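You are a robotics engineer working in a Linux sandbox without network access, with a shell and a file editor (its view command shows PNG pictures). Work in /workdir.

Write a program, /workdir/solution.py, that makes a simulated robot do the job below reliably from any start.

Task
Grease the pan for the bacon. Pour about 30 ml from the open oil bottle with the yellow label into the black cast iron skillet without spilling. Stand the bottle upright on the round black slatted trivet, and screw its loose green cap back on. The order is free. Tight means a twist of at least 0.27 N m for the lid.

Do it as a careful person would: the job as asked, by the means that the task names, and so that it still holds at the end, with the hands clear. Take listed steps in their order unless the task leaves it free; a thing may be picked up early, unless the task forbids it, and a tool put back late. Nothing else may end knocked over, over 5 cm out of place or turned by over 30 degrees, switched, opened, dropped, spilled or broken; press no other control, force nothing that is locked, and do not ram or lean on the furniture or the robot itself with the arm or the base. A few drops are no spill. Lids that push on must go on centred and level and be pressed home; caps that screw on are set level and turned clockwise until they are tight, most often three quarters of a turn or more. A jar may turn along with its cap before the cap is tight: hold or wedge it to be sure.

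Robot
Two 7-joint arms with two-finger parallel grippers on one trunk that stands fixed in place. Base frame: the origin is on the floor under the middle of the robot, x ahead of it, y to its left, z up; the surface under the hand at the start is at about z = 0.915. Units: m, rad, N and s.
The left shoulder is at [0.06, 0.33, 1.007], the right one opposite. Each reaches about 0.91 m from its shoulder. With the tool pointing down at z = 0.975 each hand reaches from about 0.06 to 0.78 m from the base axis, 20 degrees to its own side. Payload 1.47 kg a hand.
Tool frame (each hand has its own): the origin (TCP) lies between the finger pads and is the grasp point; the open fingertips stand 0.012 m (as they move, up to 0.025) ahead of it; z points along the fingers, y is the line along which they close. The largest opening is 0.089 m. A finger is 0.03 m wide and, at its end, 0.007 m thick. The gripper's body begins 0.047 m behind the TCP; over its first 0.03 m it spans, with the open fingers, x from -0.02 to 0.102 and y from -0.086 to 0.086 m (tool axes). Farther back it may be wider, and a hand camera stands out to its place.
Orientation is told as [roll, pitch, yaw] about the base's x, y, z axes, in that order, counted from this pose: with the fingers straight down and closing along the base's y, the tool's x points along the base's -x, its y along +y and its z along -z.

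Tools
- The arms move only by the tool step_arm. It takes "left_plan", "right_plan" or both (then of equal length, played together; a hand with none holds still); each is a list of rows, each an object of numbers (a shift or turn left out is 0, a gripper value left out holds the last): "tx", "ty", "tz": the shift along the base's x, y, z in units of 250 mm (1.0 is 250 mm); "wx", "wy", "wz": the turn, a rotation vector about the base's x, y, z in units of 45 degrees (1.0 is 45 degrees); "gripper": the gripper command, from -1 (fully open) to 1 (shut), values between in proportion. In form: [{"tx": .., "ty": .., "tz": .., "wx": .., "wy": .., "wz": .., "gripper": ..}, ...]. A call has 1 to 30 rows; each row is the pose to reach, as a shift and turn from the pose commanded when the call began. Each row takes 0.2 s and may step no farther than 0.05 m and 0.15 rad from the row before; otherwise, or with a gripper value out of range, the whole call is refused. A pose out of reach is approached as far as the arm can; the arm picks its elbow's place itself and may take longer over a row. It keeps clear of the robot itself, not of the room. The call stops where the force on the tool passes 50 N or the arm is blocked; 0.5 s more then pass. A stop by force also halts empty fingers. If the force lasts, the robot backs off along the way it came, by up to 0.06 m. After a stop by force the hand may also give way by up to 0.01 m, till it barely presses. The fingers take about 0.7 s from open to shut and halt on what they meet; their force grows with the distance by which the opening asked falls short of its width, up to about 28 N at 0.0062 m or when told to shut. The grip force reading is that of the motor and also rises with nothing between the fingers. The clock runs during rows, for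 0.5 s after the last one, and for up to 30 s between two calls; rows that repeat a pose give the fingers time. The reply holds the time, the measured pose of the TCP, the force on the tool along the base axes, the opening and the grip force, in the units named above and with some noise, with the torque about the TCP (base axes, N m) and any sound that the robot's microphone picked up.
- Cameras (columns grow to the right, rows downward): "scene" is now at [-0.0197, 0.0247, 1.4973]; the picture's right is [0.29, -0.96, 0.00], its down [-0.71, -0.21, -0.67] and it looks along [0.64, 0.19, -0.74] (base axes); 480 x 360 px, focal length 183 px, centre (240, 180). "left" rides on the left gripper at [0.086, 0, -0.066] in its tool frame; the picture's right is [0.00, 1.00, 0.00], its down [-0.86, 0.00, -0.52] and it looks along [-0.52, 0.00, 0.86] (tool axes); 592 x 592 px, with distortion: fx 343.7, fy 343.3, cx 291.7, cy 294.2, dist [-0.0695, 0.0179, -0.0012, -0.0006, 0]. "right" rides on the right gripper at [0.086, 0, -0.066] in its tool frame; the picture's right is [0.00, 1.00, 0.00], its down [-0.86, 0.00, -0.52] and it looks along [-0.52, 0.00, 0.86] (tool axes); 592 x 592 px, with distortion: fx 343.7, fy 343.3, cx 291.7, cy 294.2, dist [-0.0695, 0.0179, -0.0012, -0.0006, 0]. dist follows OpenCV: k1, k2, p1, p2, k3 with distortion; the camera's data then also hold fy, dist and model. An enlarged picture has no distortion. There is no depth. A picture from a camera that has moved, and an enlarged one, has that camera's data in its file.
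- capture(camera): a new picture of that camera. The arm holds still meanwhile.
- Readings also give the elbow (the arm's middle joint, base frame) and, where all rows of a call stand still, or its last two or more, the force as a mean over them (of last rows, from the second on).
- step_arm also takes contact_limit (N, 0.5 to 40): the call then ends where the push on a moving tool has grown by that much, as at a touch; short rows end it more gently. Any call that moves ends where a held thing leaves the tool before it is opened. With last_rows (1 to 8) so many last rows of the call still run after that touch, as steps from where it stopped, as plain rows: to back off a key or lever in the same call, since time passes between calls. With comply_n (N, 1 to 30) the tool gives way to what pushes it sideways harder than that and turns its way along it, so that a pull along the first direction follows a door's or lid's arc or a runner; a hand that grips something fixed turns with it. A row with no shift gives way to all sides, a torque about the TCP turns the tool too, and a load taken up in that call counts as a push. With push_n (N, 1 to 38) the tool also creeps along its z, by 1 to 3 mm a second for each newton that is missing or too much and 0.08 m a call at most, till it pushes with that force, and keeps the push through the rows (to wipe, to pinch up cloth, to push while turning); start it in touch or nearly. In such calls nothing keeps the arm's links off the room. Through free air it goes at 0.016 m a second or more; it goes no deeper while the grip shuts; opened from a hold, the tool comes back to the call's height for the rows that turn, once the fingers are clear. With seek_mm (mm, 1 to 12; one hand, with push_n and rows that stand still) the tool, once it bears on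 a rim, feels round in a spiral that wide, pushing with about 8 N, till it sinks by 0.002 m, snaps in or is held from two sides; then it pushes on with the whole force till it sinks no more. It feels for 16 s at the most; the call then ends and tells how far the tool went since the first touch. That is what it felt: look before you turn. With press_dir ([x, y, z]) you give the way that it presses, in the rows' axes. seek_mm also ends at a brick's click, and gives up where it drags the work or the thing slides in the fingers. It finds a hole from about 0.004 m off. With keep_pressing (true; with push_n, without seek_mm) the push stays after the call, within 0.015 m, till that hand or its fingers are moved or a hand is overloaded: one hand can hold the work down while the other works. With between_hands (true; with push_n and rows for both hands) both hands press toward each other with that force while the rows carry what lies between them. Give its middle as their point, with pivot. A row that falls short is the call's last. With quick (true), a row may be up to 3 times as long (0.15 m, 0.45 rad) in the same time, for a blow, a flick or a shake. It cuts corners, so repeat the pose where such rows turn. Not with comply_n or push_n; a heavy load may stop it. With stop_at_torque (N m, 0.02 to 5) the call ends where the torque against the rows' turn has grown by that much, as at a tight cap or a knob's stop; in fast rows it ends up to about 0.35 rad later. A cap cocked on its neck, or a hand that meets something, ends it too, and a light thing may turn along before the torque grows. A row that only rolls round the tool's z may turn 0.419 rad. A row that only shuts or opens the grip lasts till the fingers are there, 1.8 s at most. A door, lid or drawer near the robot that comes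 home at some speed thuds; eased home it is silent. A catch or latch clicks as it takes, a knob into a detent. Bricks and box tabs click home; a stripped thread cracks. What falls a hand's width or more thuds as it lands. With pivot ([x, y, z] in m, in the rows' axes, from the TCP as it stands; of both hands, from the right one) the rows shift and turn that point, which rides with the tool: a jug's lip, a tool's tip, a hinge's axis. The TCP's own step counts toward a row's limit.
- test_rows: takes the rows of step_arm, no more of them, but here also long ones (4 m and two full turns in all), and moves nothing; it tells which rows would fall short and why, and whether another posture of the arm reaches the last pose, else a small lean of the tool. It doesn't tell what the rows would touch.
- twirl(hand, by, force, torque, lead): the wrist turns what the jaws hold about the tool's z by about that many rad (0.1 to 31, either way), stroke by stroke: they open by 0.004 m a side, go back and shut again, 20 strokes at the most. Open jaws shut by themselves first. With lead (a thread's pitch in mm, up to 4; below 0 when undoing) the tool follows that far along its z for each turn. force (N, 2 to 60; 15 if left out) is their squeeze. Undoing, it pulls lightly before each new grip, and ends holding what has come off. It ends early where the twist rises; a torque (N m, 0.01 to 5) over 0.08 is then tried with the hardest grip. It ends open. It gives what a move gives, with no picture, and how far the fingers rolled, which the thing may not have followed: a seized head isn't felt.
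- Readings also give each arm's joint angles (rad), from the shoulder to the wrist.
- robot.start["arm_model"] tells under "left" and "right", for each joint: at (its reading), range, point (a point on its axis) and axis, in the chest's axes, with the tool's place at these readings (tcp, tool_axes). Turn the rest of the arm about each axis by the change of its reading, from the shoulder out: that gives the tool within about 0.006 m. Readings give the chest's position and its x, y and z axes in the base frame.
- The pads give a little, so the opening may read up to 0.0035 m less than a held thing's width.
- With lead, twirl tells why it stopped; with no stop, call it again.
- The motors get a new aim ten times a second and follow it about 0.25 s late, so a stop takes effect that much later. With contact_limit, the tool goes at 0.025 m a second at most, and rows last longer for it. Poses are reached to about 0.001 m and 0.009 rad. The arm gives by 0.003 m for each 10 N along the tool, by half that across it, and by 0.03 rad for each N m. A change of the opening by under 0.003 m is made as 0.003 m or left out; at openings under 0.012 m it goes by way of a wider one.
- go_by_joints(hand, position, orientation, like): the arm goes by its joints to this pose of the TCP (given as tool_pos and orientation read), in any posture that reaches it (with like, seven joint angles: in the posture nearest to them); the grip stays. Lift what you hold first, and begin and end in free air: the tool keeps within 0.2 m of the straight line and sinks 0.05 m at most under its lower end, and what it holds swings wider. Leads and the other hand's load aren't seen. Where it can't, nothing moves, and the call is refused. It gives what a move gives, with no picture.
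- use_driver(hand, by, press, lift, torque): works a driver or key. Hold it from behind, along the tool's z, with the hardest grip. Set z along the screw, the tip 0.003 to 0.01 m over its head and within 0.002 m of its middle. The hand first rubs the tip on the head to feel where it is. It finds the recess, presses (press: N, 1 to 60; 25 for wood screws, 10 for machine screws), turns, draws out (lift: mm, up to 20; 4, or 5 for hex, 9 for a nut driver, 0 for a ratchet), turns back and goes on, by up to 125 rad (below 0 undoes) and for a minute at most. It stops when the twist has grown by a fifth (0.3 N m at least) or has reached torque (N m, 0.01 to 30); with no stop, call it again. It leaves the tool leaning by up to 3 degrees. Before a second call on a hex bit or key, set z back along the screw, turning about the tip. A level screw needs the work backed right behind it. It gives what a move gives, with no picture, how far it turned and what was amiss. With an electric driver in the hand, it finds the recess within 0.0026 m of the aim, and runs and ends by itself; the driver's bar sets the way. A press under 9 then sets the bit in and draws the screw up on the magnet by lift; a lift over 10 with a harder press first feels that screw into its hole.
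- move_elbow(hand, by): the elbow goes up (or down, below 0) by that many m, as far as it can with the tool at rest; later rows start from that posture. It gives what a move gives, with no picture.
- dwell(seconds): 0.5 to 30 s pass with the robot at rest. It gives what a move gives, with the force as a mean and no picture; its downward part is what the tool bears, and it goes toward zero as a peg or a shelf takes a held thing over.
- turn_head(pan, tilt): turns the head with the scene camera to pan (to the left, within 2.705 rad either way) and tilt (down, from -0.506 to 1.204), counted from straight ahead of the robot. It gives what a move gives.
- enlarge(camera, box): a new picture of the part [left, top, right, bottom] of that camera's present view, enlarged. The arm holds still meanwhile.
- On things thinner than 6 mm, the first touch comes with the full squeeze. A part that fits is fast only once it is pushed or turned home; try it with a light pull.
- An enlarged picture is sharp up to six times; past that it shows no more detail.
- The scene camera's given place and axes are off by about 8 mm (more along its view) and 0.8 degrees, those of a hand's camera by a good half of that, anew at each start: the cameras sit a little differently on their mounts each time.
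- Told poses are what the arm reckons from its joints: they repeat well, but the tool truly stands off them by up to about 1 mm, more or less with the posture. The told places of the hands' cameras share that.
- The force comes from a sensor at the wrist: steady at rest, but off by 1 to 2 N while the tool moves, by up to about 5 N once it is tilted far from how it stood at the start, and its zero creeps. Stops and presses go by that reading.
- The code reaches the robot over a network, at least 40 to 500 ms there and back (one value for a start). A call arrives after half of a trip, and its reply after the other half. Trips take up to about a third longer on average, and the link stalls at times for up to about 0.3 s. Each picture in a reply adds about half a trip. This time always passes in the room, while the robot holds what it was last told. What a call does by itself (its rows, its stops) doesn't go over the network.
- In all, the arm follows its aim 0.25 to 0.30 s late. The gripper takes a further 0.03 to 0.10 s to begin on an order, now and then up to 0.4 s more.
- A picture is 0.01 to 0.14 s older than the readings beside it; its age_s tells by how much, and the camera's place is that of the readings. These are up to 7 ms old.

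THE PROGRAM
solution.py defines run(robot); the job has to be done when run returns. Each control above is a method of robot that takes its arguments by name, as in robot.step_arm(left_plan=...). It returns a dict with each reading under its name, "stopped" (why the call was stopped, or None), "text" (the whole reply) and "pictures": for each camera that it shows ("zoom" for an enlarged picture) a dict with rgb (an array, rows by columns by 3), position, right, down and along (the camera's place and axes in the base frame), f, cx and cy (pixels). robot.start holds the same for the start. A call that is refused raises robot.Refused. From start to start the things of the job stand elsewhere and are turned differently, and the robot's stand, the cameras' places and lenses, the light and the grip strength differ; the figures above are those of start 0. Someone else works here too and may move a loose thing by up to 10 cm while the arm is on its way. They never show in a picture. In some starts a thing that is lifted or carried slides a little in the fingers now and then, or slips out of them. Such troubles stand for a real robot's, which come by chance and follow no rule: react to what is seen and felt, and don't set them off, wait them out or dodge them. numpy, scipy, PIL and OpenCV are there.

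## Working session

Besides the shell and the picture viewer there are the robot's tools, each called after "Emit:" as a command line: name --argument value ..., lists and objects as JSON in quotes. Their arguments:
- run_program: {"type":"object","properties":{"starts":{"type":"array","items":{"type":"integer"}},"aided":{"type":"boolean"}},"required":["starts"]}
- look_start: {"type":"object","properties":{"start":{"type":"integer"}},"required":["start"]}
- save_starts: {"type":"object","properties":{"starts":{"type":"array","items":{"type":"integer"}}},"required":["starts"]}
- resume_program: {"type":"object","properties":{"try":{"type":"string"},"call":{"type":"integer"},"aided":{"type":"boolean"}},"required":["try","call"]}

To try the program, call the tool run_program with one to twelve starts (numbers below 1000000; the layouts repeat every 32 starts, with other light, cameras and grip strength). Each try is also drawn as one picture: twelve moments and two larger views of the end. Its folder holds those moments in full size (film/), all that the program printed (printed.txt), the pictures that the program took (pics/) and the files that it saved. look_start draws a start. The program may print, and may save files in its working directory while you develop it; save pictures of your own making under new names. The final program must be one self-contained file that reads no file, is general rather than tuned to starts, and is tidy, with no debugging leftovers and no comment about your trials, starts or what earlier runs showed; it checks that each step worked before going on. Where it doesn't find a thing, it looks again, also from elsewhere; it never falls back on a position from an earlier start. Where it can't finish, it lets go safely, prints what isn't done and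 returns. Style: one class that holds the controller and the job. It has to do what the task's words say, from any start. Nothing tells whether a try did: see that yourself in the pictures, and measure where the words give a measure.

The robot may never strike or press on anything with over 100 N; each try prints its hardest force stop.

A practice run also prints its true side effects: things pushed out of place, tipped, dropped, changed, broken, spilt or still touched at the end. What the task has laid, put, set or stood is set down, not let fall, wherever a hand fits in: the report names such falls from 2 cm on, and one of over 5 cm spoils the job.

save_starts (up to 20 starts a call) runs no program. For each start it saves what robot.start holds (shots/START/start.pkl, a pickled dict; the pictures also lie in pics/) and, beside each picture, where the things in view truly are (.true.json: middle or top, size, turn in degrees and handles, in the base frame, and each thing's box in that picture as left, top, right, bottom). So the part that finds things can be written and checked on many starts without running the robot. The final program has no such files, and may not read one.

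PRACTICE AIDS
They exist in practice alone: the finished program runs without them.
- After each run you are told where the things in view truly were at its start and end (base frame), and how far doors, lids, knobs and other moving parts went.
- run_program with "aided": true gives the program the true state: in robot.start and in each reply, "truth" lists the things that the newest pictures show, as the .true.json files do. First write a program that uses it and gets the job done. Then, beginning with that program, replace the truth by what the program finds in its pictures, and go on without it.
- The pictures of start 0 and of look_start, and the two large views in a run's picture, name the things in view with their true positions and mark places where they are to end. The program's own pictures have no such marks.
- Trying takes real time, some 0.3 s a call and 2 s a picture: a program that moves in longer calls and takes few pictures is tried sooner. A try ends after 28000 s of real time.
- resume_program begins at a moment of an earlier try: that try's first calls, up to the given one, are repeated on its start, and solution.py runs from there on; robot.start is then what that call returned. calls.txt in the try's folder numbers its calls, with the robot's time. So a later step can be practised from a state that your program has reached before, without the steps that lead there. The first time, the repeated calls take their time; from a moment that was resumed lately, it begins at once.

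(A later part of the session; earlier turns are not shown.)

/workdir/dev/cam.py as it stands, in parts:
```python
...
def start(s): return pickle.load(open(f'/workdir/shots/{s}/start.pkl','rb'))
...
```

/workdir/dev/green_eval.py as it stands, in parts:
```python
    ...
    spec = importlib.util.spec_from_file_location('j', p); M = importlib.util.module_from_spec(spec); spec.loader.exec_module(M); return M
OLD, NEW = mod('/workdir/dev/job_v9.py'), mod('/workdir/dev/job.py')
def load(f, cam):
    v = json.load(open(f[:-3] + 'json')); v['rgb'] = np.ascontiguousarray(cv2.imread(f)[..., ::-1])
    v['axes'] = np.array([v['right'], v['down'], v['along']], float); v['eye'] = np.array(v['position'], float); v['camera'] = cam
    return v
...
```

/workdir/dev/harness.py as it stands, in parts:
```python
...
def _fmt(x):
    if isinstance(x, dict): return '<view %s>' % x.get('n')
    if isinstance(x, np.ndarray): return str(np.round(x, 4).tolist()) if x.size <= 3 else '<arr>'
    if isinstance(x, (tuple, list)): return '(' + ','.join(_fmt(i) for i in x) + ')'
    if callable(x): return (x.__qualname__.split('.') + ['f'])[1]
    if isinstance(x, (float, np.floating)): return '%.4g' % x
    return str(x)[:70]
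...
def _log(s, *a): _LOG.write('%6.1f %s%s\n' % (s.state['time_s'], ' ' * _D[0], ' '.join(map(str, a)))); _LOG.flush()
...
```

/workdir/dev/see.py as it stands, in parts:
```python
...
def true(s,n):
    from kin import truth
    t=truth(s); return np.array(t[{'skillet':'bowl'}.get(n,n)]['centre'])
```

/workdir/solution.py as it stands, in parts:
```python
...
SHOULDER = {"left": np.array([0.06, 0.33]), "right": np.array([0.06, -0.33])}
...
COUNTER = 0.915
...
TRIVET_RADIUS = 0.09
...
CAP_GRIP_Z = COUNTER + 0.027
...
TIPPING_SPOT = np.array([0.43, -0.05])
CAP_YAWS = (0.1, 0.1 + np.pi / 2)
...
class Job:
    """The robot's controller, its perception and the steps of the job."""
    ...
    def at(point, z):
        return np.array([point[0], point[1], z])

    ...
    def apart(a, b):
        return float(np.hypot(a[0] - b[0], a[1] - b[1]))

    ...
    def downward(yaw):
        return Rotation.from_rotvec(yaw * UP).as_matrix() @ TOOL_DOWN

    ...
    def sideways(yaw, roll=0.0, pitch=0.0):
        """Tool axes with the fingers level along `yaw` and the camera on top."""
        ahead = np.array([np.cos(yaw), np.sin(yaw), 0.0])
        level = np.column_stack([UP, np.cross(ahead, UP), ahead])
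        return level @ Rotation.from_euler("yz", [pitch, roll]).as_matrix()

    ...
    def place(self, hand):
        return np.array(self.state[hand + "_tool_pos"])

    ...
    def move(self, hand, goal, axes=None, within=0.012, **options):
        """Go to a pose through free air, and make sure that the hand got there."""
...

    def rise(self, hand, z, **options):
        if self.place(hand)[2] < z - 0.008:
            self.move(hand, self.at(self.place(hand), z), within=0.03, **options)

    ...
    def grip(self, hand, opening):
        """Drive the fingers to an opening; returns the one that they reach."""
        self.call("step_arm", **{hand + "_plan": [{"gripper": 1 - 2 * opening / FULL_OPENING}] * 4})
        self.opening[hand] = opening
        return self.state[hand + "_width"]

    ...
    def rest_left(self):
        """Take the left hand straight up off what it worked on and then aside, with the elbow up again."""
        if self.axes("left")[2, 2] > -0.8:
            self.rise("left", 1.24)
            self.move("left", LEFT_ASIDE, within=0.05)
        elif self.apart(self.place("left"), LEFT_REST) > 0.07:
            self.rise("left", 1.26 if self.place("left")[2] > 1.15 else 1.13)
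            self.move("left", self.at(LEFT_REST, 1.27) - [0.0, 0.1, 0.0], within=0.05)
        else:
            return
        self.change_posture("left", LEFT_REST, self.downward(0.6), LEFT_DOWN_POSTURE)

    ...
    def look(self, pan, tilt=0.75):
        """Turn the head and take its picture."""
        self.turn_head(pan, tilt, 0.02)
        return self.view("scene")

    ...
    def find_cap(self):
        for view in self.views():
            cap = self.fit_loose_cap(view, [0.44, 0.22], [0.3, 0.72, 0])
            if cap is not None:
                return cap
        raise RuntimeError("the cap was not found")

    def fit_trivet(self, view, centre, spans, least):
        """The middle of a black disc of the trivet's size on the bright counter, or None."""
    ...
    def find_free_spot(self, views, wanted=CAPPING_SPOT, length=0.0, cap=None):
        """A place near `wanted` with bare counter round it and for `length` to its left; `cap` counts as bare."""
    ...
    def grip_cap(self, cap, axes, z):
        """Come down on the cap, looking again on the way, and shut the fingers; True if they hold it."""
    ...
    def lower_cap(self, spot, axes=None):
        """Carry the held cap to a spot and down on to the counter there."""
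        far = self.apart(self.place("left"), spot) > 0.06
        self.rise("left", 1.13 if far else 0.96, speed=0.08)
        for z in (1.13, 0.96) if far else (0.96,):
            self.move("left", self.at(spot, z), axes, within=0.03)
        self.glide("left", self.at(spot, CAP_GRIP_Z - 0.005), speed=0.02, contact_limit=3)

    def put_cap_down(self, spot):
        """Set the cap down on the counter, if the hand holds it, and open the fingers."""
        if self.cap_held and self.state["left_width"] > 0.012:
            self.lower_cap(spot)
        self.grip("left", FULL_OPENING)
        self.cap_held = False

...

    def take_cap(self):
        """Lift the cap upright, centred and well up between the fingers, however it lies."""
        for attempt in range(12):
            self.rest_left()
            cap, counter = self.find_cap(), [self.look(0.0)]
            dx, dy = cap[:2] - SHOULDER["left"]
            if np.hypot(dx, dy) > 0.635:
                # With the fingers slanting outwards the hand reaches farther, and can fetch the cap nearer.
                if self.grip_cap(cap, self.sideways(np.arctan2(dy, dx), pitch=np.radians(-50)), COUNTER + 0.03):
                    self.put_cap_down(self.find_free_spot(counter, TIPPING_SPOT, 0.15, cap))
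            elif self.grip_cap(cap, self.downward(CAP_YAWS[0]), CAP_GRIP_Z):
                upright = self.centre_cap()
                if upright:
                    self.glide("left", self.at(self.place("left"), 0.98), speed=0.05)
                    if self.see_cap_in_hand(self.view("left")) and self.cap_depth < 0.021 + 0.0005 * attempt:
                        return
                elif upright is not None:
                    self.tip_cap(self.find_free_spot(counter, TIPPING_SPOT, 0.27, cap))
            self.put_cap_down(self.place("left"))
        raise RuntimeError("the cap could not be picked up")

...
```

View /workdir/runs/059_start30/film.png

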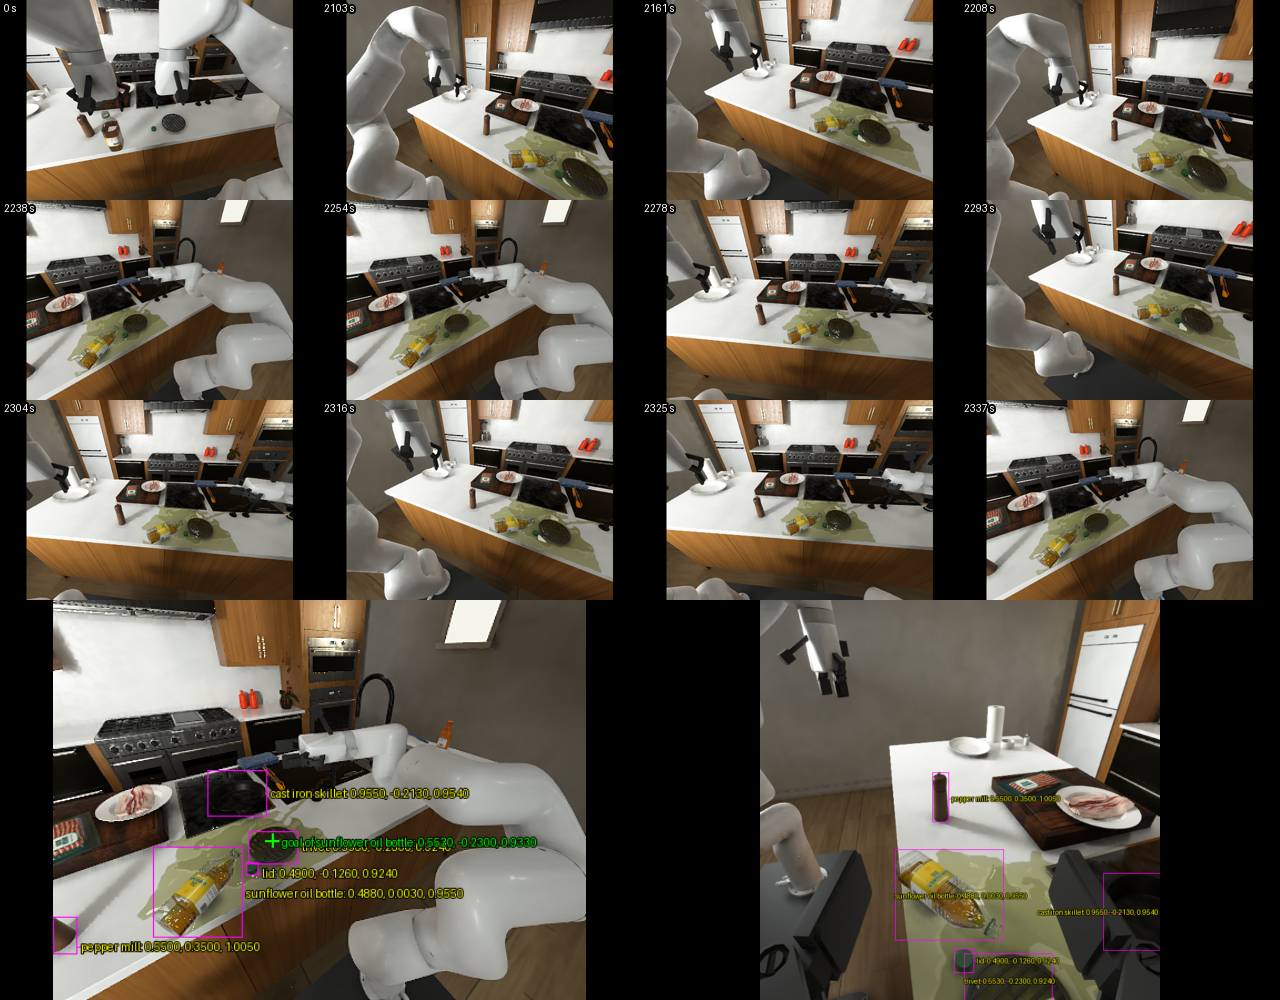

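```bash
cd /workdir; grep -nE "CALL|take_cap|put_cap_down|find_cap" runs/059_start800000/trace.txt | head -30 | cut -c1-330; echo; echo reach False:; grep -l "reach_bottle () -> False" runs/*/trace.txt | head -20; python - <<'E'
import pickle,glob
for f in sorted(glob.glob('/workdir/runs/059_start800000/v*.pkl'))[5:60:3]:
    s=pickle.load(open(f,'rb'))['st']; print(f[-8:],s['time_s'],s['left_tool_pos'],s['left_orientation'],s['left_joint angles'],s['left_elbow'])
E
python - <<'E'
import pickle
s=pickle.load(open(__import__('glob').glob('/workdir/shots/*/start.pkl')[0],'rb'))
print([ (j['range']) for j in s['arm_model']['left']['joints']] if 'joints' in s['arm_model']['left'] else s['arm_model']['left'])
E
```

```text
14:   7.4    find_cap () -> [0.305, 0.0872, 0.924]
34:  30.8   take_cap () -> None
35:  43.5     CALL 25 step_arm [0.44, -0.26, 1.3198] [0.4198, 0.8, 0.94] ["stopped in row 6 (left hand): the force on the tool changed by as much as was asked; the commanded pose now lies on the row's line, as far along as the tool got"]
38:  45.3   put_cap_down ([0.42, 0.8]) -> None
78:  90.2        CALL 54 step_arm [0.4439, 0.1456, 1.0416] [0.2798, 0.4205, 1.3398] ["stopped in row 11 (right hand): the force on the tool changed by as much as was asked; the commanded pose now lies on the row's line, as far along as the tool got"]
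124: 120.3   find_cap () -> [0.4221, 0.8153, 0.924]
132: 123.8    find_cap () -> [0.4231, 0.8166, 0.924]
134: 131.4     CALL 89 step_arm [0.4198, -0.3604, 1.1499] [0.3821, 0.7074, 1.1736] ['left hand out of reach, approached as far as the arm can: row 12 (row 12: joint 7 at its end (1 is at the shoulder); short by 0.008 m and 0.017 rad)']
135: 133.0     CALL 90 step_arm [0.4198, -0.3604, 1.1499] [0.3832, 0.7082, 1.172] ['left hand out of reach, approached as far as the arm can: row 1 (row 1: joint 7 at its end (1 is at the shoulder); short by 0.013 m and 0.017 rad)']
139: 135.3    CALL 92 step_arm [0.4198, -0.3603, 1.15] [0.3832, 0.7061, 1.1762] ['left hand out of reach, approached as far as the arm can: row 1 (row 1: joint 7 at its end (1 is at the shoulder); short by 0.009 m and 0.0 rad)']
140: 136.1    CALL 93 step_arm [0.4198, -0.3603, 1.15] [0.3826, 0.7068, 1.1781] ['left hand out of reach, approached as far as the arm can: row 1 (row 1: joint 7 at its end (1 is at the shoulder); short by 0.02 m and 0.0 rad)']
166: 151.7      CALL 106 step_arm [0.4114, 0.1102, 1.0267] [0.3831, 0.7064, 1.1782] ["stopped in row 13 (right hand): the force on the tool changed by as much as was asked; the commanded pose now lies on the row's line, as far along as the tool got"]
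219: 206.6        CALL 143 step_arm [0.4105, 0.1103, 1.0582] [0.3831, 0.7064, 1.1781] ["stopped in row 13 (right hand): the force on the tool changed by as much as was asked; the commanded pose now lies on the row's line, as far along as the tool got"]
266: 237.5   find_cap () -> [0.4228, 0.8182, 0.924]
268: 240.1     CALL 172 step_arm [0.42, -0.36, 1.1505] [0.3821, 0.7064, 1.1795] ['left hand out of reach, approached as far as the arm can: row 1 (row 1: joint 7 at its end (1 is at the shoulder); short by 0.02 m and 0.0 rad)']
269: 240.9     CALL 173 step_arm [0.42, -0.36, 1.1505] [0.3824, 0.7065, 1.1806] ['left hand out of reach, approached as far as the arm can: row 1 (row 1: joint 7 at its end (1 is at the shoulder); short by 0.019 m and 0.0 rad)']
273: 243.1    CALL 175 step_arm [0.42, -0.36, 1.1505] [0.3822, 0.7063, 1.1826] ['left hand out of reach, approached as far as the arm can: row 1 (row 1: joint 7 at its end (1 is at the shoulder); short by 0.019 m and 0.0 rad)']
274: 243.9    CALL 176 step_arm [0.42, -0.36, 1.1505] [0.3815, 0.7062, 1.1839] ['left hand out of reach, approached as far as the arm can: row 1 (row 1: joint 7 at its end (1 is at the shoulder); short by 0.019 m and 0.0 rad)']
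299: 259.3      CALL 189 step_arm [0.415, 0.1105, 1.024] [0.3814, 0.7064, 1.1838] ["stopped in row 12 (right hand): the force on the tool changed by as much as was asked; the commanded pose now lies on the row's line, as far along as the tool got"]
366: 316.3   find_cap () -> [0.4225, 0.8198, 0.924]
368: 318.9     CALL 233 step_arm [0.4203, -0.3597, 1.1526] [0.3813, 0.7063, 1.1859] ['left hand out of reach, approached as far as the arm can: row 1 (row 1: joint 7 at its end (1 is at the shoulder); short by 0.018 m and 0.0 rad)']
369: 319.8     CALL 234 step_arm [0.4203, -0.3597, 1.1526] [0.3807, 0.7063, 1.1871] ['left hand out of reach, approached as far as the arm can: row 1 (row 1: joint 7 at its end (1 is at the shoulder); short by 0.018 m and 0.0 rad)']
373: 321.9    CALL 236 step_arm [0.4203, -0.3597, 1.1526] [0.3807, 0.7061, 1.1879] ['left hand out of reach, approached as far as the arm can: row 1 (row 1: joint 7 at its end (1 is at the shoulder); short by 0.017 m and 0.0 rad)']
374: 322.7    CALL 237 step_arm [0.4203, -0.3597, 1.1526] [0.3798, 0.7062, 1.1899] ['left hand out of reach, approached as far as the arm can: row 1 (row 1: joint 7 at its end (1 is at the shoulder); short by 0.017 m and 0.0 rad)']
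399: 338.4      CALL 250 step_arm [0.4154, 0.1106, 1.0273] [0.3798, 0.7063, 1.1898] ["stopped in row 12 (right hand): the force on the tool changed by as much as was asked; the commanded pose now lies on the row's line, as far along as the tool got"]
466: 398.1   find_cap () -> [0.4241, 0.8205, 0.924]
468: 400.9     CALL 296 step_arm [0.4202, -0.3598, 1.1503] [0.3799, 0.7061, 1.1899] ['left hand out of reach, approached as far as the arm can: row 1 (row 1: joint 7 at its end (1 is at the shoulder); short by 0.018 m and 0.0 rad)']
469: 401.7     CALL 297 step_arm [0.4202, -0.3597, 1.1503] [0.3789, 0.706, 1.1909] ['left hand out of reach, approached as far as the arm can: row 1 (row 1: joint 7 at its end (1 is at the shoulder); short by 0.017 m and 0.0 rad)']
473: 403.9    CALL 299 step_arm [0.4201, -0.3598, 1.1503] [0.3781, 0.7058, 1.1924] ['left hand out of reach, approached as far as the arm can: row 1 (row 1: joint 7 at its end (1 is at the shoulder); short by 0.017 m and 0.0 rad)']
474: 404.6    CALL 300 step_arm [0.4202, -0.3598, 1.1503] [0.3784, 0.7053, 1.1935] ['left hand out of reach, approached as far as the arm can: row 1 (row 1: joint 7 at its end (1 is at the shoulder); short by 0.016 m and 0.0 rad)']

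reach False:
runs/029_start11/trace.txt
runs/029_start12/trace.txt
runs/029_start13/trace.txt
runs/029_start15/trace.txt
runs/029_start17/trace.txt
runs/029_start18/trace.txt
runs/037_start12/trace.txt
runs/037_start15/trace.txt
runs/037_start18/trace.txt
runs/037_start704031/trace.txt
v006.pkl 29.3 [0.3098, 0.0691, 0.9422] [-0.002, 0.0, 1.672] [0.543, -0.349, 0.248, 2.456, 0.098, 1.026, -0.744] [0.008, 0.3462, 1.3]
v009.pkl 55.9 [0.2798, 0.4204, 1.3398] [0.0, 0.002, 0.601] [0.583, -0.41, -0.475, 1.152, -0.255, 2.342, -2.578] [0.0121, 0.3909, 1.2938]
v012.pkl 69.5 [0.2797, 0.4204, 1.3398] [0.0, 0.002, 0.601] [0.583, -0.41, -0.475, 1.152, -0.255, 2.342, -2.578] [0.0119, 0.3912, 1.294]
v015.pkl 85.5 [0.2799, 0.4204, 1.3398] [0.0, 0.002, 0.601] [0.583, -0.41, -0.475, 1.152, -0.255, 2.342, -2.578] [0.012, 0.3913, 1.2939]
v018.pkl 94.5 [0.2797, 0.4203, 1.3399] [0.0, 0.002, 0.601] [0.583, -0.41, -0.475, 1.152, -0.255, 2.342, -2.578] [0.0121, 0.391, 1.294]
v021.pkl 109.7 [0.2798, 0.4204, 1.3398] [0.0, 0.002, 0.601] [0.583, -0.41, -0.475, 1.152, -0.255, 2.342, -2.578] [0.0119, 0.3908, 1.294]
v024.pkl 118.3 [0.2798, 0.4203, 1.3398] [0.0, 0.002, 0.601] [0.583, -0.41, -0.475, 1.152, -0.255, 2.342, -2.578] [0.0119, 0.3908, 1.294]
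v027.pkl 122.0 [0.2798, 0.4203, 1.3398] [0.0, 0.002, 0.601] [0.583, -0.41, -0.475, 1.152, -0.255, 2.342, -2.578] [0.0119, 0.3908, 1.294]
v030.pkl 137.7 [0.3829, 0.7063, 1.1783] [-0.012, 0.002, 0.248] [1.67, -1.197, -0.705, 1.108, -1.534, 2.496, -3.06] [0.119, 0.584, 1.151]
v033.pkl 140.5 [0.3832, 0.7063, 1.1782] [-0.012, 0.002, 0.248] [1.67, -1.197, -0.705, 1.107, -1.534, 2.494, -3.06] [0.1199, 0.5839, 1.1511]
v036.pkl 156.0 [0.383, 0.7063, 1.1782] [-0.012, 0.002, 0.248] [1.67, -1.197, -0.705, 1.107, -1.534, 2.494, -3.06] [0.1191, 0.5841, 1.151]
v039.pkl 169.6 [0.3831, 0.7064, 1.1782] [-0.012, 0.002, 0.248] [1.67, -1.197, -0.705, 1.107, -1.534, 2.494, -3.06] [0.1191, 0.5841, 1.151]
v042.pkl 182.5 [0.3831, 0.7064, 1.1782] [-0.012, 0.002, 0.248] [1.67, -1.197, -0.705, 1.107, -1.534, 2.494, -3.06] [0.1191, 0.5841, 1.151]
v045.pkl 200.9 [0.3832, 0.7064, 1.1781] [-0.012, 0.002, 0.248] [1.67, -1.197, -0.707, 1.107, -1.532, 2.494, -3.06] [0.1189, 0.583, 1.151]
v048.pkl 210.9 [0.383, 0.7064, 1.1782] [-0.012, 0.002, 0.248] [1.67, -1.197, -0.707, 1.107, -1.532, 2.494, -3.06] [0.1192, 0.583, 1.1509]
v051.pkl 227.4 [0.3832, 0.7064, 1.1781] [-0.012, 0.002, 0.248] [1.669, -1.196, -0.707, 1.107, -1.532, 2.494, -3.06] [0.1192, 0.583, 1.1509]
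v054.pkl 235.6 [0.3832, 0.7063, 1.1782] [-0.012, 0.002, 0.248] [1.669, -1.196, -0.707, 1.107, -1.532, 2.494, -3.06] [0.1192, 0.583, 1.1509]
v057.pkl 245.4 [0.3815, 0.7063, 1.1838] [-0.03, 0.007, 0.266] [1.681, -1.173, -0.71, 1.059, -1.527, 2.501, -3.058] [0.122, 0.579, 1.1571]
v060.pkl 248.3 [0.3815, 0.7063, 1.1839] [-0.03, 0.007, 0.266] [1.681, -1.173, -0.71, 1.059, -1.527, 2.501, -3.058] [0.122, 0.579, 1.1571]
{'at': [0.65171, -0.18274, 0.07295, 1.21859, 0.01553, 2.10574, -2.41082], 'range': [[-3.05433, 3.05433], [-2.02458, 2.05949], [-3.05433, 3.05433], [-0.05236, 3.15905], [-3.05433, 3.05433], [-1.65806, 3.10669], [-3.05433, 3.05433]], 'point': [[0.06, 0.33, 0.0], [0.06, 0.33, 0.0], [0.0177, 0.3623, 0.2881], [0.0563, 0.328, 0.2976], [0.2455, 0.1567, 0.5388], [0.2455, 0.1567, 0.5388], [0.302, 0.1059, 0.4417]], 'axis': [[0.0, 0.0, -1.0], [0.6065, 0.7951, 0.0], [0.1445, -0.1102, -0.9834], [0.6619, 0.7495, 0.0132], [-0.6406, 0.5747, -0.5093], [0.6678, 0.7443, -0.0002], [0.0005, -0.0002, 1.0]], 'slides': [False, False, False, False, False, False, False], 'tcp': [0.302, 0.106, 0.2919], 'tool_axes': [[-1.0, 0.0006, 0.0005], [0.0006, 1.0, 0.0002], [-0.0005, 0.0002, -1.0]]}
```

```bash
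cd /workdir; python - <<'E'
s=open('dev/job.py').read()
old=s[s.index("    def take_cap(self):"):s.index("            elif self.grip_cap(cap, self.downward(CAP_YAWS[0]), CAP_GRIP_Z):")]
new='''    def fetching_grip(self, cap, view, reach):
        """Tool axes and height for taking a cap away from a place that is awkward to work at; else None."""
        dx, dy = cap[:2] - SHOULDER["left"]
        bearing = np.arctan2(dy, dx)
        if np.hypot(dx, dy) > reach:
            # With the fingers slanting outwards the hand reaches farther.
            return self.sideways(bearing, pitch=np.radians(-50)), COUNTER + 0.03
        if bearing > 0:
            return self.downward(bearing + 0.8), CAP_GRIP_Z
        trivet = self.fit_trivet(view, cap, [0.16, 0.16, 0], 0.5)
        if trivet is not None and self.apart(trivet, cap) < TRIVET_RADIUS + 0.048:
            # The fingers close along the trivet's rim.
            dx, dy, _ = trivet - cap
            return self.downward(bearing + 0.2 + (np.arctan2(dy, dx) - bearing - 0.2) % np.pi), CAP_GRIP_Z
        return None

    def take_cap(self):
        """Lift the cap upright, centred and well up between the fingers, however it lies."""
        for attempt in range(12):
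            self.rest_left()
            cap, counter = self.find_cap(), [self.look(0.0)]
            fetch = self.fetching_grip(cap, counter[0], 0.635 if attempt < 2 else 0.59)
            if fetch is not None:
                if self.grip_cap(cap, *fetch):
                    self.put_cap_down(self.find_free_spot(counter, TIPPING_SPOT, 0.15, cap))
'''
s=s.replace(old,new)
old='''    def rise(self, hand, z, **options):
        if self.place(hand)[2] < z - 0.008:
            self.move(hand, self.at(self.place(hand), z), within=0.03, **options)'''
new='''    def rise(self, hand, z, within=0.03, **options):
        if self.place(hand)[2] < z - 0.008:
            self.move(hand, self.at(self.place(hand), z), within=within, **options)'''
assert old in s; s=s.replace(old,new)
old='''self.rise("left", 1.26 if self.place("left")[2] > 1.15 else 1.13)'''
new='''self.rise("left", 1.26 if self.place("left")[2] > 1.15 else 1.13, within=0.1)'''
assert old in s; s=s.replace(old,new)
open('dev/job.py','w').write(s)
E
python - <<'E'
import glob,json,numpy as np,re
D=[]
for f in sorted(glob.glob('/workdir/shots/*/')):
    T={}
    for j in glob.glob(f+'**/*.true.json',recursive=True):
        d=json.load(open(j)); d=d if isinstance(d,list) else d.get('things',d)
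        for t in d:
            if 'centre' in t: T[t['name'].split()[-1]]=t['centre']
    if 'lid' in T and 'trivet' in T: D.append((round(float(np.hypot(*(np.subtract(T['lid'],T['trivet'])[:2]))),3),f.split('/')[-2]))
print(sorted(D)[:12],len(D))
E
cat > dev/exp_place.py <<'E'

def _nopour(s):
    s.poured_ml = 30.0; return True
Job.pour = _nopour
_take = Job.take_cap; _K = [0]
def _tk(s):
    _take(s); _K[0] += 1
    if _K[0] > 1: return
    T = {t['name'].split()[-1]: np.array(t['centre']) for t in s.robot.r.capture(camera='scene')['truth'] if 'centre' in t}
    for k in KINDS:
        if k == 'left':
            spot, yaw = np.array([0.42, 0.80]), 1.7
        else:
            spot = T['trivet'][:2] + 0.114 * np.array([np.cos(k), np.sin(k)]); yaw = (k + 0.6) % np.pi - 0.6
        if s.apart(spot, SHOULDER['left']) > 0.625: _log(s, 'SKIP', k); continue
        s.lower_cap(spot, s.downward(yaw)); s.grip('left', 0.055); s.cap_held = False; _log(s, 'PLACED', k, _fmt(spot))
        _take(s)
Job.take_cap = _tk
KINDS = [1.57, 2.3, 0.8, 'left']
E
cat dev/job.py dev/harness.py dev/exp_place.py > solution.py
```

```text
[(0.148, '6'), (0.156, '11'), (0.168, '0'), (0.2, '1'), (0.2, '31'), (0.201, '16'), (0.202, '18'), (0.208, '9'), (0.211, '14'), (0.222, '4'), (0.231, '12'), (0.24, '21')] 27
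```

Emit:
run_program --starts '[800000,12,18]' --aided true

```text
start 800000: the program ran to its end; ended at 544 s after 315 calls; force stops 0; side effects: none; picture: runs/060_start800000/film.png
truly, at the start (base frame, m): sunflower oil bottle middle [0.443, 0.144, 1.051], turned 51.0 degrees; cast iron skillet middle [0.772, 0.05, 0.954], turned 39.0 degrees; trivet top [0.35, -0.093, 0.933], turned 85.0 degrees; trivet middle [0.35, -0.093, 0.924], turned 85.0 degrees; lid middle [0.31, 0.07, 0.924], turned -90.0 degrees
truly, at the end (base frame, m): sunflower oil bottle middle [0.346, -0.093, 1.069], turned 65.0 degrees; cast iron skillet middle [0.772, 0.05, 0.954], turned 39.0 degrees; lid middle [0.346, -0.093, 1.201], turned -89.0 degrees; pepper mill middle [0.35, 0.5, 1.005], turned -90.0 degrees; soap pump middle [0.534, -0.512, 1.053], slid to -0.0 (shut 0.0, open 0.014); disposer button middle [0.528, -0.392, 0.933], slid to -0.0 (shut 0.0, open 0.006); trivet middle [0.35, -0.093, 0.924], turned 85.0 degrees
truly, parts that move: soap pump slides from 0 (shut) to 14 (open) mm: -0 at the start, -0 to -0 on the way, -0 at the end; soap spout collar turns from 0 (shut) to 60 (open) degrees: 0 at the start, 0 to 0 on the way, 0 at the end; disposer button slides from 0 (shut) to 6 (open) mm: -0 at the start, -0 to -0 on the way, -0 at the end
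Trouble: the left hand did not get to [0.46 0.1  0.96]: stopped in row 7 (left hand): the held thing left the tool; the commanded pose is now the measured one
About 30 ml of oil are in the skillet.
All done.

start 12: the program ran to its end; ended at 550 s after 299 calls; force stops 0; side effects: none; picture: runs/060_start12/film.png
truly, at the start (base frame, m): sunflower oil bottle middle [0.444, 0.152, 1.051], turned -119.0 degrees; cast iron skillet middle [0.765, -0.053, 0.954], turned 175.0 degrees; trivet top [0.418, -0.184, 0.933], turned -116.0 degrees; lid middle [0.31, 0.02, 0.924], turned -90.0 degrees; trivet middle [0.418, -0.184, 0.924], turned -116.0 degrees; pepper mill middle [0.35, 0.45, 1.005], turned -90.0 degrees
truly, at the end (base frame, m): sunflower oil bottle middle [0.417, -0.185, 1.069], turned -103.0 degrees; cast iron skillet middle [0.765, -0.053, 0.954], turned 175.0 degrees; lid middle [0.417, -0.185, 1.2], turned -101.0 degrees; pepper mill middle [0.35, 0.45, 1.005], turned -90.0 degrees; trivet middle [0.418, -0.184, 0.924], turned -116.0 degrees; soap pump middle [0.534, -0.562, 1.053], slid to -0.0 (shut 0.0, open 0.014); disposer button middle [0.528, -0.442, 0.933], slid to -0.0 (shut 0.0, open 0.006)
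truly, parts that move: soap pump slides from 0 (shut) to 14 (open) mm: -0 at the start, -0 to -0 on the way, -0 at the end; disposer button slides from 0 (shut) to 6 (open) mm: -0 at the start, -0 to -0 on the way, -0 at the end
About 30 ml of oil are in the skillet.
All done.

start 18: the program ran to its end; ended at 500 s after 244 calls; force stops 0; side effects: none; picture: runs/060_start18/film.png
truly, at the start (base frame, m): sunflower oil bottle middle [0.475, 0.059, 1.051], turned -134.0 degrees; cast iron skillet middle [0.822, -0.05, 0.954], turned 39.0 degrees; trivet top [0.37, -0.232, 0.933], turned -114.0 degrees; trivet middle [0.37, -0.232, 0.924], turned -114.0 degrees; lid middle [0.36, -0.03, 0.924], turned -90.0 degrees; pepper mill middle [0.4, 0.4, 1.005], turned -90.0 degrees
truly, at the end (base frame, m): sunflower oil bottle middle [0.371, -0.229, 1.069], turned -100.0 degrees; cast iron skillet middle [0.822, -0.05, 0.954], turned 39.0 degrees; lid middle [0.371, -0.229, 1.201], turned 56.0 degrees; pepper mill middle [0.4, 0.4, 1.005], turned -90.0 degrees; trivet middle [0.37, -0.232, 0.924], turned -114.0 degrees
truly, parts that move: soap pump slides from 0 (shut) to 14 (open) mm: -0 at the start, -0 to -0 on the way, -0 at the end; disposer button slides from 0 (shut) to 6 (open) mm: -0 at the start, -0 to -0 on the way, -0 at the end
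Trouble: the left hand did not get to [ 0.29 -0.15  1.13]: stopped in row 6 (left hand): the held thing left the tool; the commanded pose is now the measured one
Trouble: the left hand did not get to [ 0.43 -0.03  1.13]: stopped in row 3 (left hand): the held thing left the tool; the commanded pose is now the measured one
About 30 ml of oil are in the skillet.
All done.
```

```bash
cd /workdir; cp dev/job.py solution.py; for s in 800000 12 18; do echo == $s; grep -E "PLACED|SKIP|fetching_grip|TRUE lid|TRUE trivet|held thing|take_cap|grip_cap|tip_cap" runs/060_start$s/trace.txt | cut -c1-130 | sed 's/  */ /g' | head -64; done
```

```text
== 800000
 8.1 TRUE trivet [0.35, -0.093, 0.924] 85.0 0 
 14.9 TRUE lid [0.31, 0.07, 0.924] -90.0 0 
 50.6 fetching_grip ([0.3161, 0.0709, 0.924],<view 16>,0.635) -> None
 66.2 grip_cap ([0.3161, 0.0709, 0.924],<arr>,0.942) -> True
 75.3 TRUE lid [0.309, 0.07, 0.963] -90.0 0 in hand [-0.0004, 0.0001, 0.0175]
 75.3 take_cap () -> None
 84.6 PLACED 1.57 [0.3501, 0.021]
 92.0 TRUE lid [0.35, 0.021, 0.924] -90.0 0 
 92.0 fetching_grip ([0.3571, 0.023, 0.924],<view 22>,0.635) -> (<arr>,0.942)
 106.5 grip_cap ([0.3571, 0.023, 0.924],<arr>,0.942) -> True
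 125.5 fetching_grip ([0.4662, 0.0974, 0.924],<view 26>,0.635) -> None
 131.3 TRUE lid [0.46, 0.096, 0.924] -90.0 0 
 139.8 grip_cap ([0.4662, 0.0974, 0.924],<arr>,0.942) -> True
 151.0 TRUE lid [0.46, 0.095, 0.962] -90.0 0 in hand [-0.0003, 0.0002, 0.0182]
 151.0 take_cap () -> None
 161.5 PLACED 2.3 [0.274, -0.008]
 169.9 TRUE lid [0.274, -0.007, 0.924] -49.0 0 
 169.9 fetching_grip ([0.281, -0.0052, 0.924],<view 32>,0.635) -> (<arr>,0.942)
 185.0 grip_cap ([0.281, -0.0052, 0.924],<arr>,0.942) -> True
 205.2 fetching_grip ([0.4669, 0.0981, 0.924],<view 36>,0.635) -> None
 210.9 TRUE lid [0.46, 0.097, 0.924] -50.0 0 
 219.7 grip_cap ([0.4669, 0.0981, 0.924],<arr>,0.942) -> True
 228.9 TRUE lid [0.459, 0.096, 0.962] -50.0 0 in hand [0.0004, 0.0003, 0.0182]
 228.9 take_cap () -> None
 239.7 PLACED 0.8 [0.4294, -0.0112]
 246.6 TRUE lid [0.429, -0.011, 0.924] -100.0 0 
 246.6 fetching_grip ([0.4361, -0.0085, 0.924],<view 42>,0.635) -> (<arr>,0.942)
 262.3 grip_cap ([0.4361, -0.0085, 0.924],<arr>,0.942) -> True
 280.4 fetching_grip ([0.4731, 0.0869, 0.924],<view 46>,0.635) -> None
 286.4 TRUE lid [0.466, 0.085, 0.924] -100.0 0 
 295.0 grip_cap ([0.4731, 0.0869, 0.924],<arr>,0.942) -> True
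 304.1 TRUE lid [0.466, 0.085, 0.963] -100.0 0 in hand [0.0001, -0.0001, 0.0175]
 304.1 take_cap () -> None
 318.1 PLACED left [0.42, 0.8]
 330.6 fetching_grip ([0.4254, 0.8003, 0.924],<view 53>,0.635) -> (<arr>,0.942)
 336.5 TRUE lid [0.421, 0.8, 0.924] -99.0 0 
 345.2 grip_cap ([0.4254, 0.8003, 0.924],<arr>,0.942) -> True
 356.1 CALL 207 step_arm [0.4206, -0.3601, 1.151] [0.4652, 0.0955, 0.9596] ['stopped in row 7 (left hand): the held thing lef
 368.7 fetching_grip ([0.4751, 0.0994, 0.924],<view 61>,0.635) -> None
 375.6 TRUE lid [0.469, 0.098, 0.924] -109.0 0 
 384.4 grip_cap ([0.4751, 0.0994, 0.924],<arr>,0.942) -> True
 393.5 TRUE lid [0.468, 0.098, 0.962] -109.0 0 in hand [-0.0003, 0.0005, 0.0183]
 393.5 take_cap () -> None
 403.7 TRUE lid [0.395, 0.28, 1.232] -109.0 0 in hand [0.0007, -0.0, 0.0181]
 429.9 TRUE lid [0.416, 0.109, 1.227] -109.0 1 in hand [-0.0, -0.0002, 0.0182]
 434.3 TRUE lid [0.414, 0.113, 1.227] 161.0 0 in hand [0.0005, 0.0006, 0.0182]
 436.6 TRUE lid [0.415, 0.111, 1.206] 161.0 1 in hand [0.0005, -0.0003, 0.0181]
 439.0 TRUE lid [0.415, 0.111, 1.197] 161.0 0 in hand [0.0004, -0.0003, 0.0175]
 457.1 TRUE lid [0.415, 0.112, 1.186] 159.0 0 in hand [0.0002, -0.0, 0.0174]
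 505.1 TRUE lid [0.416, 0.11, 1.183] -109.0 0 
 512.0 TRUE lid [0.416, 0.111, 1.293] -111.0 1 
 517.0 TRUE lid [0.343, -0.071, 1.314] -87.0 1 
 521.1 TRUE lid [0.346, -0.087, 1.314] -88.0 2 
 532.0 TRUE lid [0.347, -0.09, 1.201] -88.0 1 
 544.3 TRUE lid [0.346, -0.093, 1.201] -89.0 0 
== 12
 8.5 TRUE trivet [0.418, -0.184, 0.924] -116.0 0 
 16.0 TRUE lid [0.31, 0.02, 0.924] -90.0 0 
 51.3 fetching_grip ([0.3087, 0.0227, 0.924],<view 16>,0.635) -> None
 68.0 grip_cap ([0.3087, 0.0227, 0.924],<arr>,0.942) -> True
 77.5 TRUE lid [0.31, 0.021, 0.962] -90.0 1 in hand [-0.0007, -0.0009, 0.0181]
 77.5 take_cap () -> None
 88.2 PLACED 1.57 [0.4181, -0.07]
 96.3 TRUE lid [0.418, -0.07, 0.924] -96.0 0 
 96.3 fetching_grip ([0.4185, -0.068, 0.924],<view 22>,0.635) -> (<arr>,0.942)
 112.5 grip_cap ([0.4185, -0.068, 0.924],<arr>,0.942) -> True
 132.0 TRUE lid [0.426, 0.01, 0.924] -96.0 0 
 132.0 fetching_grip ([0.4254, 0.0133, 0.924],<view 26>,0.635) -> None
 147.4 grip_cap ([0.4254, 0.0133, 0.924],<arr>,0.942) -> True
 156.7 TRUE lid [0.425, 0.01, 0.963] -96.0 0 in hand [0.0003, -0.0004, 0.0177]
 156.7 take_cap () -> None
 167.6 PLACED 2.3 [0.342, -0.099]
 176.9 TRUE lid [0.342, -0.099, 0.924] -59.0 0 
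 176.9 fetching_grip ([0.3431, -0.0989, 0.924],<view 32>,0.635) -> (<arr>,0.942)
 193.3 grip_cap ([0.3431, -0.0989, 0.924],<arr>,0.942) -> True
 213.9 TRUE lid [0.43, 0.026, 0.924] -59.0 0 
 213.9 fetching_grip ([0.4299, 0.0293, 0.924],<view 36>,0.635) -> None
 229.5 grip_cap ([0.4299, 0.0293, 0.924],<arr>,0.942) -> True
 239.1 TRUE lid [0.429, 0.026, 0.963] -59.0 0 in hand [-0.0003, 0.0007, 0.0181]
 239.1 take_cap () -> None
 251.1 PLACED 0.8 [0.4974, -0.1022]
 258.9 TRUE lid [0.498, -0.103, 0.924] -109.0 0 
 258.9 fetching_grip ([0.4994, -0.1006, 0.924],<view 42>,0.635) -> (<arr>,0.942)
 275.9 grip_cap ([0.4994, -0.1006, 0.924],<arr>,0.942) -> True
 294.4 TRUE lid [0.431, 0.025, 0.924] -110.0 0 
 294.4 fetching_grip ([0.4317, 0.0286, 0.924],<view 46>,0.635) -> None
 310.0 grip_cap ([0.4317, 0.0286, 0.924],<arr>,0.942) -> True
 319.5 TRUE lid [0.43, 0.025, 0.965] -110.0 0 in hand [-0.0006, -0.0004, 0.0148]
 319.5 take_cap () -> None
 334.5 PLACED left [0.42, 0.8]
 343.4 fetching_grip ([0.4205, 0.8188, 0.924],<view 52>,0.635) -> (<arr>,0.942)
 350.4 TRUE lid [0.421, 0.8, 0.924] -108.0 0 
 359.6 grip_cap ([0.4205, 0.8188, 0.924],<arr>,0.942) -> True
 384.7 TRUE lid [0.43, 0.024, 0.924] -106.0 0 
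 384.7 fetching_grip ([0.4303, 0.0272, 0.924],<view 56>,0.635) -> None
 400.5 grip_cap ([0.4303, 0.0272, 0.924],<arr>,0.942) -> True
 412.2 TRUE lid [0.431, 0.024, 0.963] -106.0 0 in hand [0.0004, -0.0004, 0.0179]
 412.2 take_cap () -> None
 422.9 TRUE lid [0.39, 0.27, 1.236] -110.0 0 in hand [-0.0, -0.0004, 0.0144]
 450.7 TRUE lid [0.411, 0.1, 1.232] -110.0 0 in hand [-0.0004, -0.0003, 0.0128]
 455.2 TRUE lid [0.409, 0.105, 1.227] 160.0 0 in hand [0.0003, 0.0001, 0.0141]
 457.9 TRUE lid [0.411, 0.103, 1.205] 160.0 0 in hand [-0.0003, 0.0001, 0.0136]
 460.4 TRUE lid [0.41, 0.103, 1.197] 160.0 0 in hand [0.0006, 0.0004, 0.0133]
 465.5 TRUE lid [0.412, 0.103, 1.185] 159.0 0 in hand [-0.0002, 0.0001, 0.0139]
 512.6 TRUE lid [0.411, 0.102, 1.182] -102.0 0 
 520.3 TRUE lid [0.412, 0.104, 1.314] -102.0 0 
 525.3 TRUE lid [0.418, -0.184, 1.313] -101.0 0 
 537.1 TRUE lid [0.417, -0.185, 1.201] -101.0 0 
== 18
 8.8 TRUE trivet [0.37, -0.232, 0.924] -114.0 0 
 18.0 TRUE lid [0.36, -0.03, 0.924] -90.0 0 
 72.2 CALL 41 step_arm [0.475, 0.0568, 1.0189] [0.2803, 0.42, 1.3403] ['stopped in row 4 (right hand): the held thing le
 93.0 fetching_grip ([0.3613, -0.0283, 0.924],<view 22>,0.635) -> None
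 114.2 grip_cap ([0.3613, -0.0283, 0.924],<arr>,0.942) -> True
 127.9 TRUE lid [0.36, -0.03, 0.962] -90.0 0 in hand [-0.0003, -0.0001, 0.0184]
 127.9 take_cap () -> None
 140.1 PLACED 1.57 [0.3701, -0.118]
 149.5 TRUE lid [0.37, -0.118, 0.924] -90.0 0 
 149.5 fetching_grip ([0.3718, -0.1174, 0.924],<view 28>,0.635) -> (<arr>,0.942)
 169.3 grip_cap ([0.3718, -0.1174, 0.924],<arr>,0.942) -> True
 191.4 TRUE lid [0.435, -0.038, 0.924] -92.0 0 
 191.4 fetching_grip ([0.4369, -0.0362, 0.924],<view 32>,0.635) -> None
 210.5 grip_cap ([0.4369, -0.0362, 0.924],<arr>,0.942) -> True
 218.8 TRUE lid [0.435, -0.036, 0.924] -93.0 0 in hand [-0.0003, -0.0008, 0.0174]
 221.2 TRUE lid [0.435, -0.036, 0.963] -93.0 0 in hand [-0.0002, -0.0005, 0.0176]
 221.2 take_cap () -> None
 226.7 CALL 118 step_arm [0.4202, -0.3598, 1.15] [0.3165, -0.1294, 1.13] ['heard: thud', 'stopped in row 6 (left hand): the hel
 237.8 TRUE lid [0.375, -0.088, 0.924] -28.0 180 
 240.9 fetching_grip ([0.3767, -0.086, 0.924],<view 42>,0.635) -> None
 262.4 grip_cap ([0.3767, -0.086, 0.924],<arr>,0.942) -> True
 276.7 CALL 143 step_arm [0.4203, -0.3598, 1.15] [0.4305, -0.0298, 1.1304] ['heard: thud', 'stopped in row 3 (left hand): the
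 286.6 TRUE lid [0.43, 0.029, 0.924] 40.0 0 
 289.7 fetching_grip ([0.4317, 0.0314, 0.924],<view 51>,0.635) -> None
 310.8 grip_cap ([0.4317, 0.0314, 0.924],<arr>,0.942) -> True
 323.0 TRUE lid [0.43, 0.03, 0.963] 40.0 0 in hand [0.0001, -0.0003, 0.0181]
 323.0 take_cap () -> None
 335.2 TRUE lid [0.39, 0.27, 1.227] 46.0 0 in hand [-0.0003, 0.0001, 0.0224]
 357.4 CALL 188 step_arm [0.4107, 0.0995, 1.0186] [0.3898, 0.27, 1.2494] ['stopped in row 4 (right hand): the held thing lef
 359.5 CALL 189 step_arm [0.4106, 0.0994, 1.0186] [0.3898, 0.27, 1.2495] ['stopped in row 4 (right hand): the held thing lef
 373.8 TRUE lid [0.411, 0.099, 1.223] 46.0 0 in hand [0.0006, -0.0, 0.0228]
 379.0 TRUE lid [0.41, 0.108, 1.227] -44.0 0 in hand [-0.0007, -0.0003, 0.0225]
 381.1 TRUE lid [0.41, 0.106, 1.206] -44.0 0 in hand [0.0002, 0.0004, 0.0223]
 384.4 TRUE lid [0.411, 0.105, 1.197] -44.0 0 in hand [0.0002, -0.0004, 0.0223]
 403.5 TRUE lid [0.41, 0.106, 1.186] -44.0 0 in hand [0.0001, -0.0001, 0.0218]
 455.3 TRUE lid [0.411, 0.104, 1.183] 51.0 0 
 460.5 TRUE lid [0.411, 0.101, 1.302] 51.0 1 
 468.8 TRUE lid [0.369, -0.233, 1.307] 56.0 1 
 483.5 TRUE lid [0.37, -0.232, 1.201] 56.0 1 
 498.6 TRUE lid [0.371, -0.229, 1.201] 56.0 0 
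```

```bash
cd /workdir; awk '$1>60 && $1<80' runs/060_start18/trace.txt | cut -c1-210; echo; awk '$1>348 && $1<372' runs/060_start18/trace.txt | cut -c1-210; grep -c "right hand): the held" runs/05[5-9]*/trace.txt runs/060*/trace.txt; python - <<'E'
import pickle,glob
for f in sorted(glob.glob('/workdir/runs/060_start18/v*.pkl')):
    s=pickle.load(open(f,'rb'))['st']; print((s['time_s'],s['right_width'],s['right_gripper_force']),end=' ')
E
```

```text
  61.4        face ([0.4771, 0.0616, 1.1555]) -> None
  61.4        TRUE bottle [0.476, 0.061, 1.052] -123.0 0 in hand [-0.0409, -0.0009, 0.004]
  61.4          search fit_ring [0.477, 0.0611, 1.1711] 0.92 
  61.4        fit_ring (<view 13>,[0.4771, 0.0616, 1.1555],(0,0.04,0.04),<arr>) -> [0.477, 0.0611, 1.1711]
  61.4       check_hold () -> True
  61.4       lean () -> 0.05594
  61.4      set_down (0.915) -> None
  64.9       grip (right,0.0887) -> 0.0887
  64.9       face ([0.4753, 0.0568, 1.1695]) -> None
  64.9         search fit_ring [0.4768, 0.0603, 1.1695] 0.96 
  64.9       fit_ring (<view 14>,[0.4753, 0.0568, 1.1695],(0.04,0.04,0),<arr>) -> [0.4768, 0.0603, 1.1695]
  69.9        weight () -> 0.15
  72.2          CALL 41 step_arm [0.475, 0.0568, 1.0189] [0.2803, 0.42, 1.3403] ['stopped in row 4 (right hand): the held thing left the tool; the commanded pose is now the measured one']
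  72.2         grip (right,0.0753) -> 0.0728
  74.2         grip (right,0.0721) -> 0.0748
  76.1         grip (right,0.0689) -> 0.0728
  77.9         grip (right,0.0657) -> 0.0716
  77.9        squeeze_bottle (0.0657) -> True
  77.9       shut_on_bottle (0.0657) -> True
  77.9      grip_anew () -> True
  77.9      squeeze_bottle () -> True

 352.0    grip (right,0.0887) -> 0.0887
 352.0    face ([0.4103, 0.0996, 1.1695]) -> None
 352.0      search fit_ring [0.4123, 0.1051, 1.1695] 0.93 
 352.0    fit_ring (<view 60>,[0.4103, 0.0996, 1.1695],(0.04,0.04,0),<arr>) -> [0.4123, 0.1051, 1.1695]
 355.4     weight () -> 0.18
 357.4       CALL 188 step_arm [0.4107, 0.0995, 1.0186] [0.3898, 0.27, 1.2494] ['stopped in row 4 (right hand): the held thing left the tool; the commanded pose is now the measured one']
 357.4      grip (right,0.0753) -> 0.076
 359.5       CALL 189 step_arm [0.4106, 0.0994, 1.0186] [0.3898, 0.27, 1.2495] ['stopped in row 4 (right hand): the held thing left the tool; the commanded pose is now the measured one']
 359.5      grip (right,0.0721) -> 0.0763
 362.1      grip (right,0.0689) -> 0.0716
 363.9      grip (right,0.0657) -> 0.0705
 363.9     squeeze_bottle (0.0753) -> True
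 363.9    shut_on_bottle (0.0753) -> True
 363.9   grip_anew (0.0753) -> True
 365.2    weight () -> -0.05
 367.9    weight () -> -6.73
 370.6    weight () -> -10.96
 370.6   lower_until (-10) -> True
runs/055_start103/trace.txt:0
runs/055_start116/trace.txt:0
runs/055_start12/trace.txt:0
runs/055_start15/trace.txt:0
runs/055_start18/trace.txt:0
runs/055_start30/trace.txt:0
runs/055_start3202/trace.txt:0
runs/055_start800000/trace.txt:0
runs/055_start806006/trace.txt:0
runs/055_start807007/trace.txt:0
runs/058_start800000/trace.txt:0
runs/059_start30/trace.txt:0
runs/059_start800000/trace.txt:0
runs/060_start12/trace.txt:0
runs/060_start18/trace.txt:3
runs/060_start800000/trace.txt:0
(8.8, 0.0887, 0.0) (8.8, 0.0887, 0.0) (12.3, 0.0887, 0.1) (12.3, 0.0887, 0.1) (18.0, 0.0887, 0.0) (27.8, 0.0887, 0.1) (29.9, 0.0887, 0.0) (34.3, 0.0887, 0.1) (49.2, 0.0725, 25.2) (49.2, 0.0725, 25.2) (49.2, 0.0725, 25.2) (61.4, 0.0725, 25.5) (61.4, 0.0725, 25.5) (64.9, 0.0887, 0.1) (82.5, 0.0716, 24.0) (82.5, 0.0716, 24.0) (90.0, 0.0716, 24.4) (90.0, 0.0716, 24.4) (93.0, 0.0716, 24.2) (93.0, 0.0716, 24.2) (93.0, 0.0716, 24.2) (93.0, 0.0716, 24.2) (102.9, 0.0716, 23.7) (105.6, 0.0716, 24.2) (125.6, 0.0716, 24.0) (127.9, 0.0716, 23.7) (149.5, 0.0716, 23.9) (149.5, 0.0716, 23.9) (158.5, 0.0716, 24.1) (161.3, 0.0716, 23.7) (191.4, 0.0716, 24.1) (191.4, 0.0716, 24.1) (199.7, 0.0716, 23.2) (202.5, 0.0716, 23.3) (218.8, 0.0716, 23.8) (221.2, 0.0716, 23.7) (237.8, 0.0716, 23.9) (237.8, 0.0716, 23.9) (240.9, 0.0716, 23.9) (240.9, 0.0716, 23.9) (240.9, 0.0716, 23.9) (240.9, 0.0716, 23.9) (251.6, 0.0716, 23.9) (254.4, 0.0716, 24.0) (271.0, 0.0716, 23.7) (286.6, 0.0716, 24.2) (286.6, 0.0716, 24.2) (289.7, 0.0713, 22.9) (289.7, 0.0713, 22.9) (289.7, 0.0713, 22.9) (289.7, 0.0713, 22.9) (299.9, 0.0713, 23.5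) (302.8, 0.0713, 23.7) (320.6, 0.0713, 23.1) (323.0, 0.0713, 23.2) (335.2, 0.0713, 23.8) (335.2, 0.0713, 23.8) (347.7, 0.0699, 18.0) (347.7, 0.0699, 18.0) (352.0, 0.0887, 0.0) (373.8, 0.0708, 16.2) (379.0, 0.0708, 17.3) (381.1, 0.0708, 16.7) (384.4, 0.0705, 16.5) (403.5, 0.0708, 16.8) (455.3, 0.0705, 16.3) (460.5, 0.0705, 16.4) (460.5, 0.0705, 16.4) (468.8, 0.0705, 15.9) (468.8, 0.0705, 15.9) (471.7, 0.0705, 16.0) (483.5, 0.0705, 16.0) (483.5, 0.0705, 16.0) (486.3, 0.0705, 16.0) (498.6, 0.0887, 0.1) (498.6, 0.0887, 0.1) 
```

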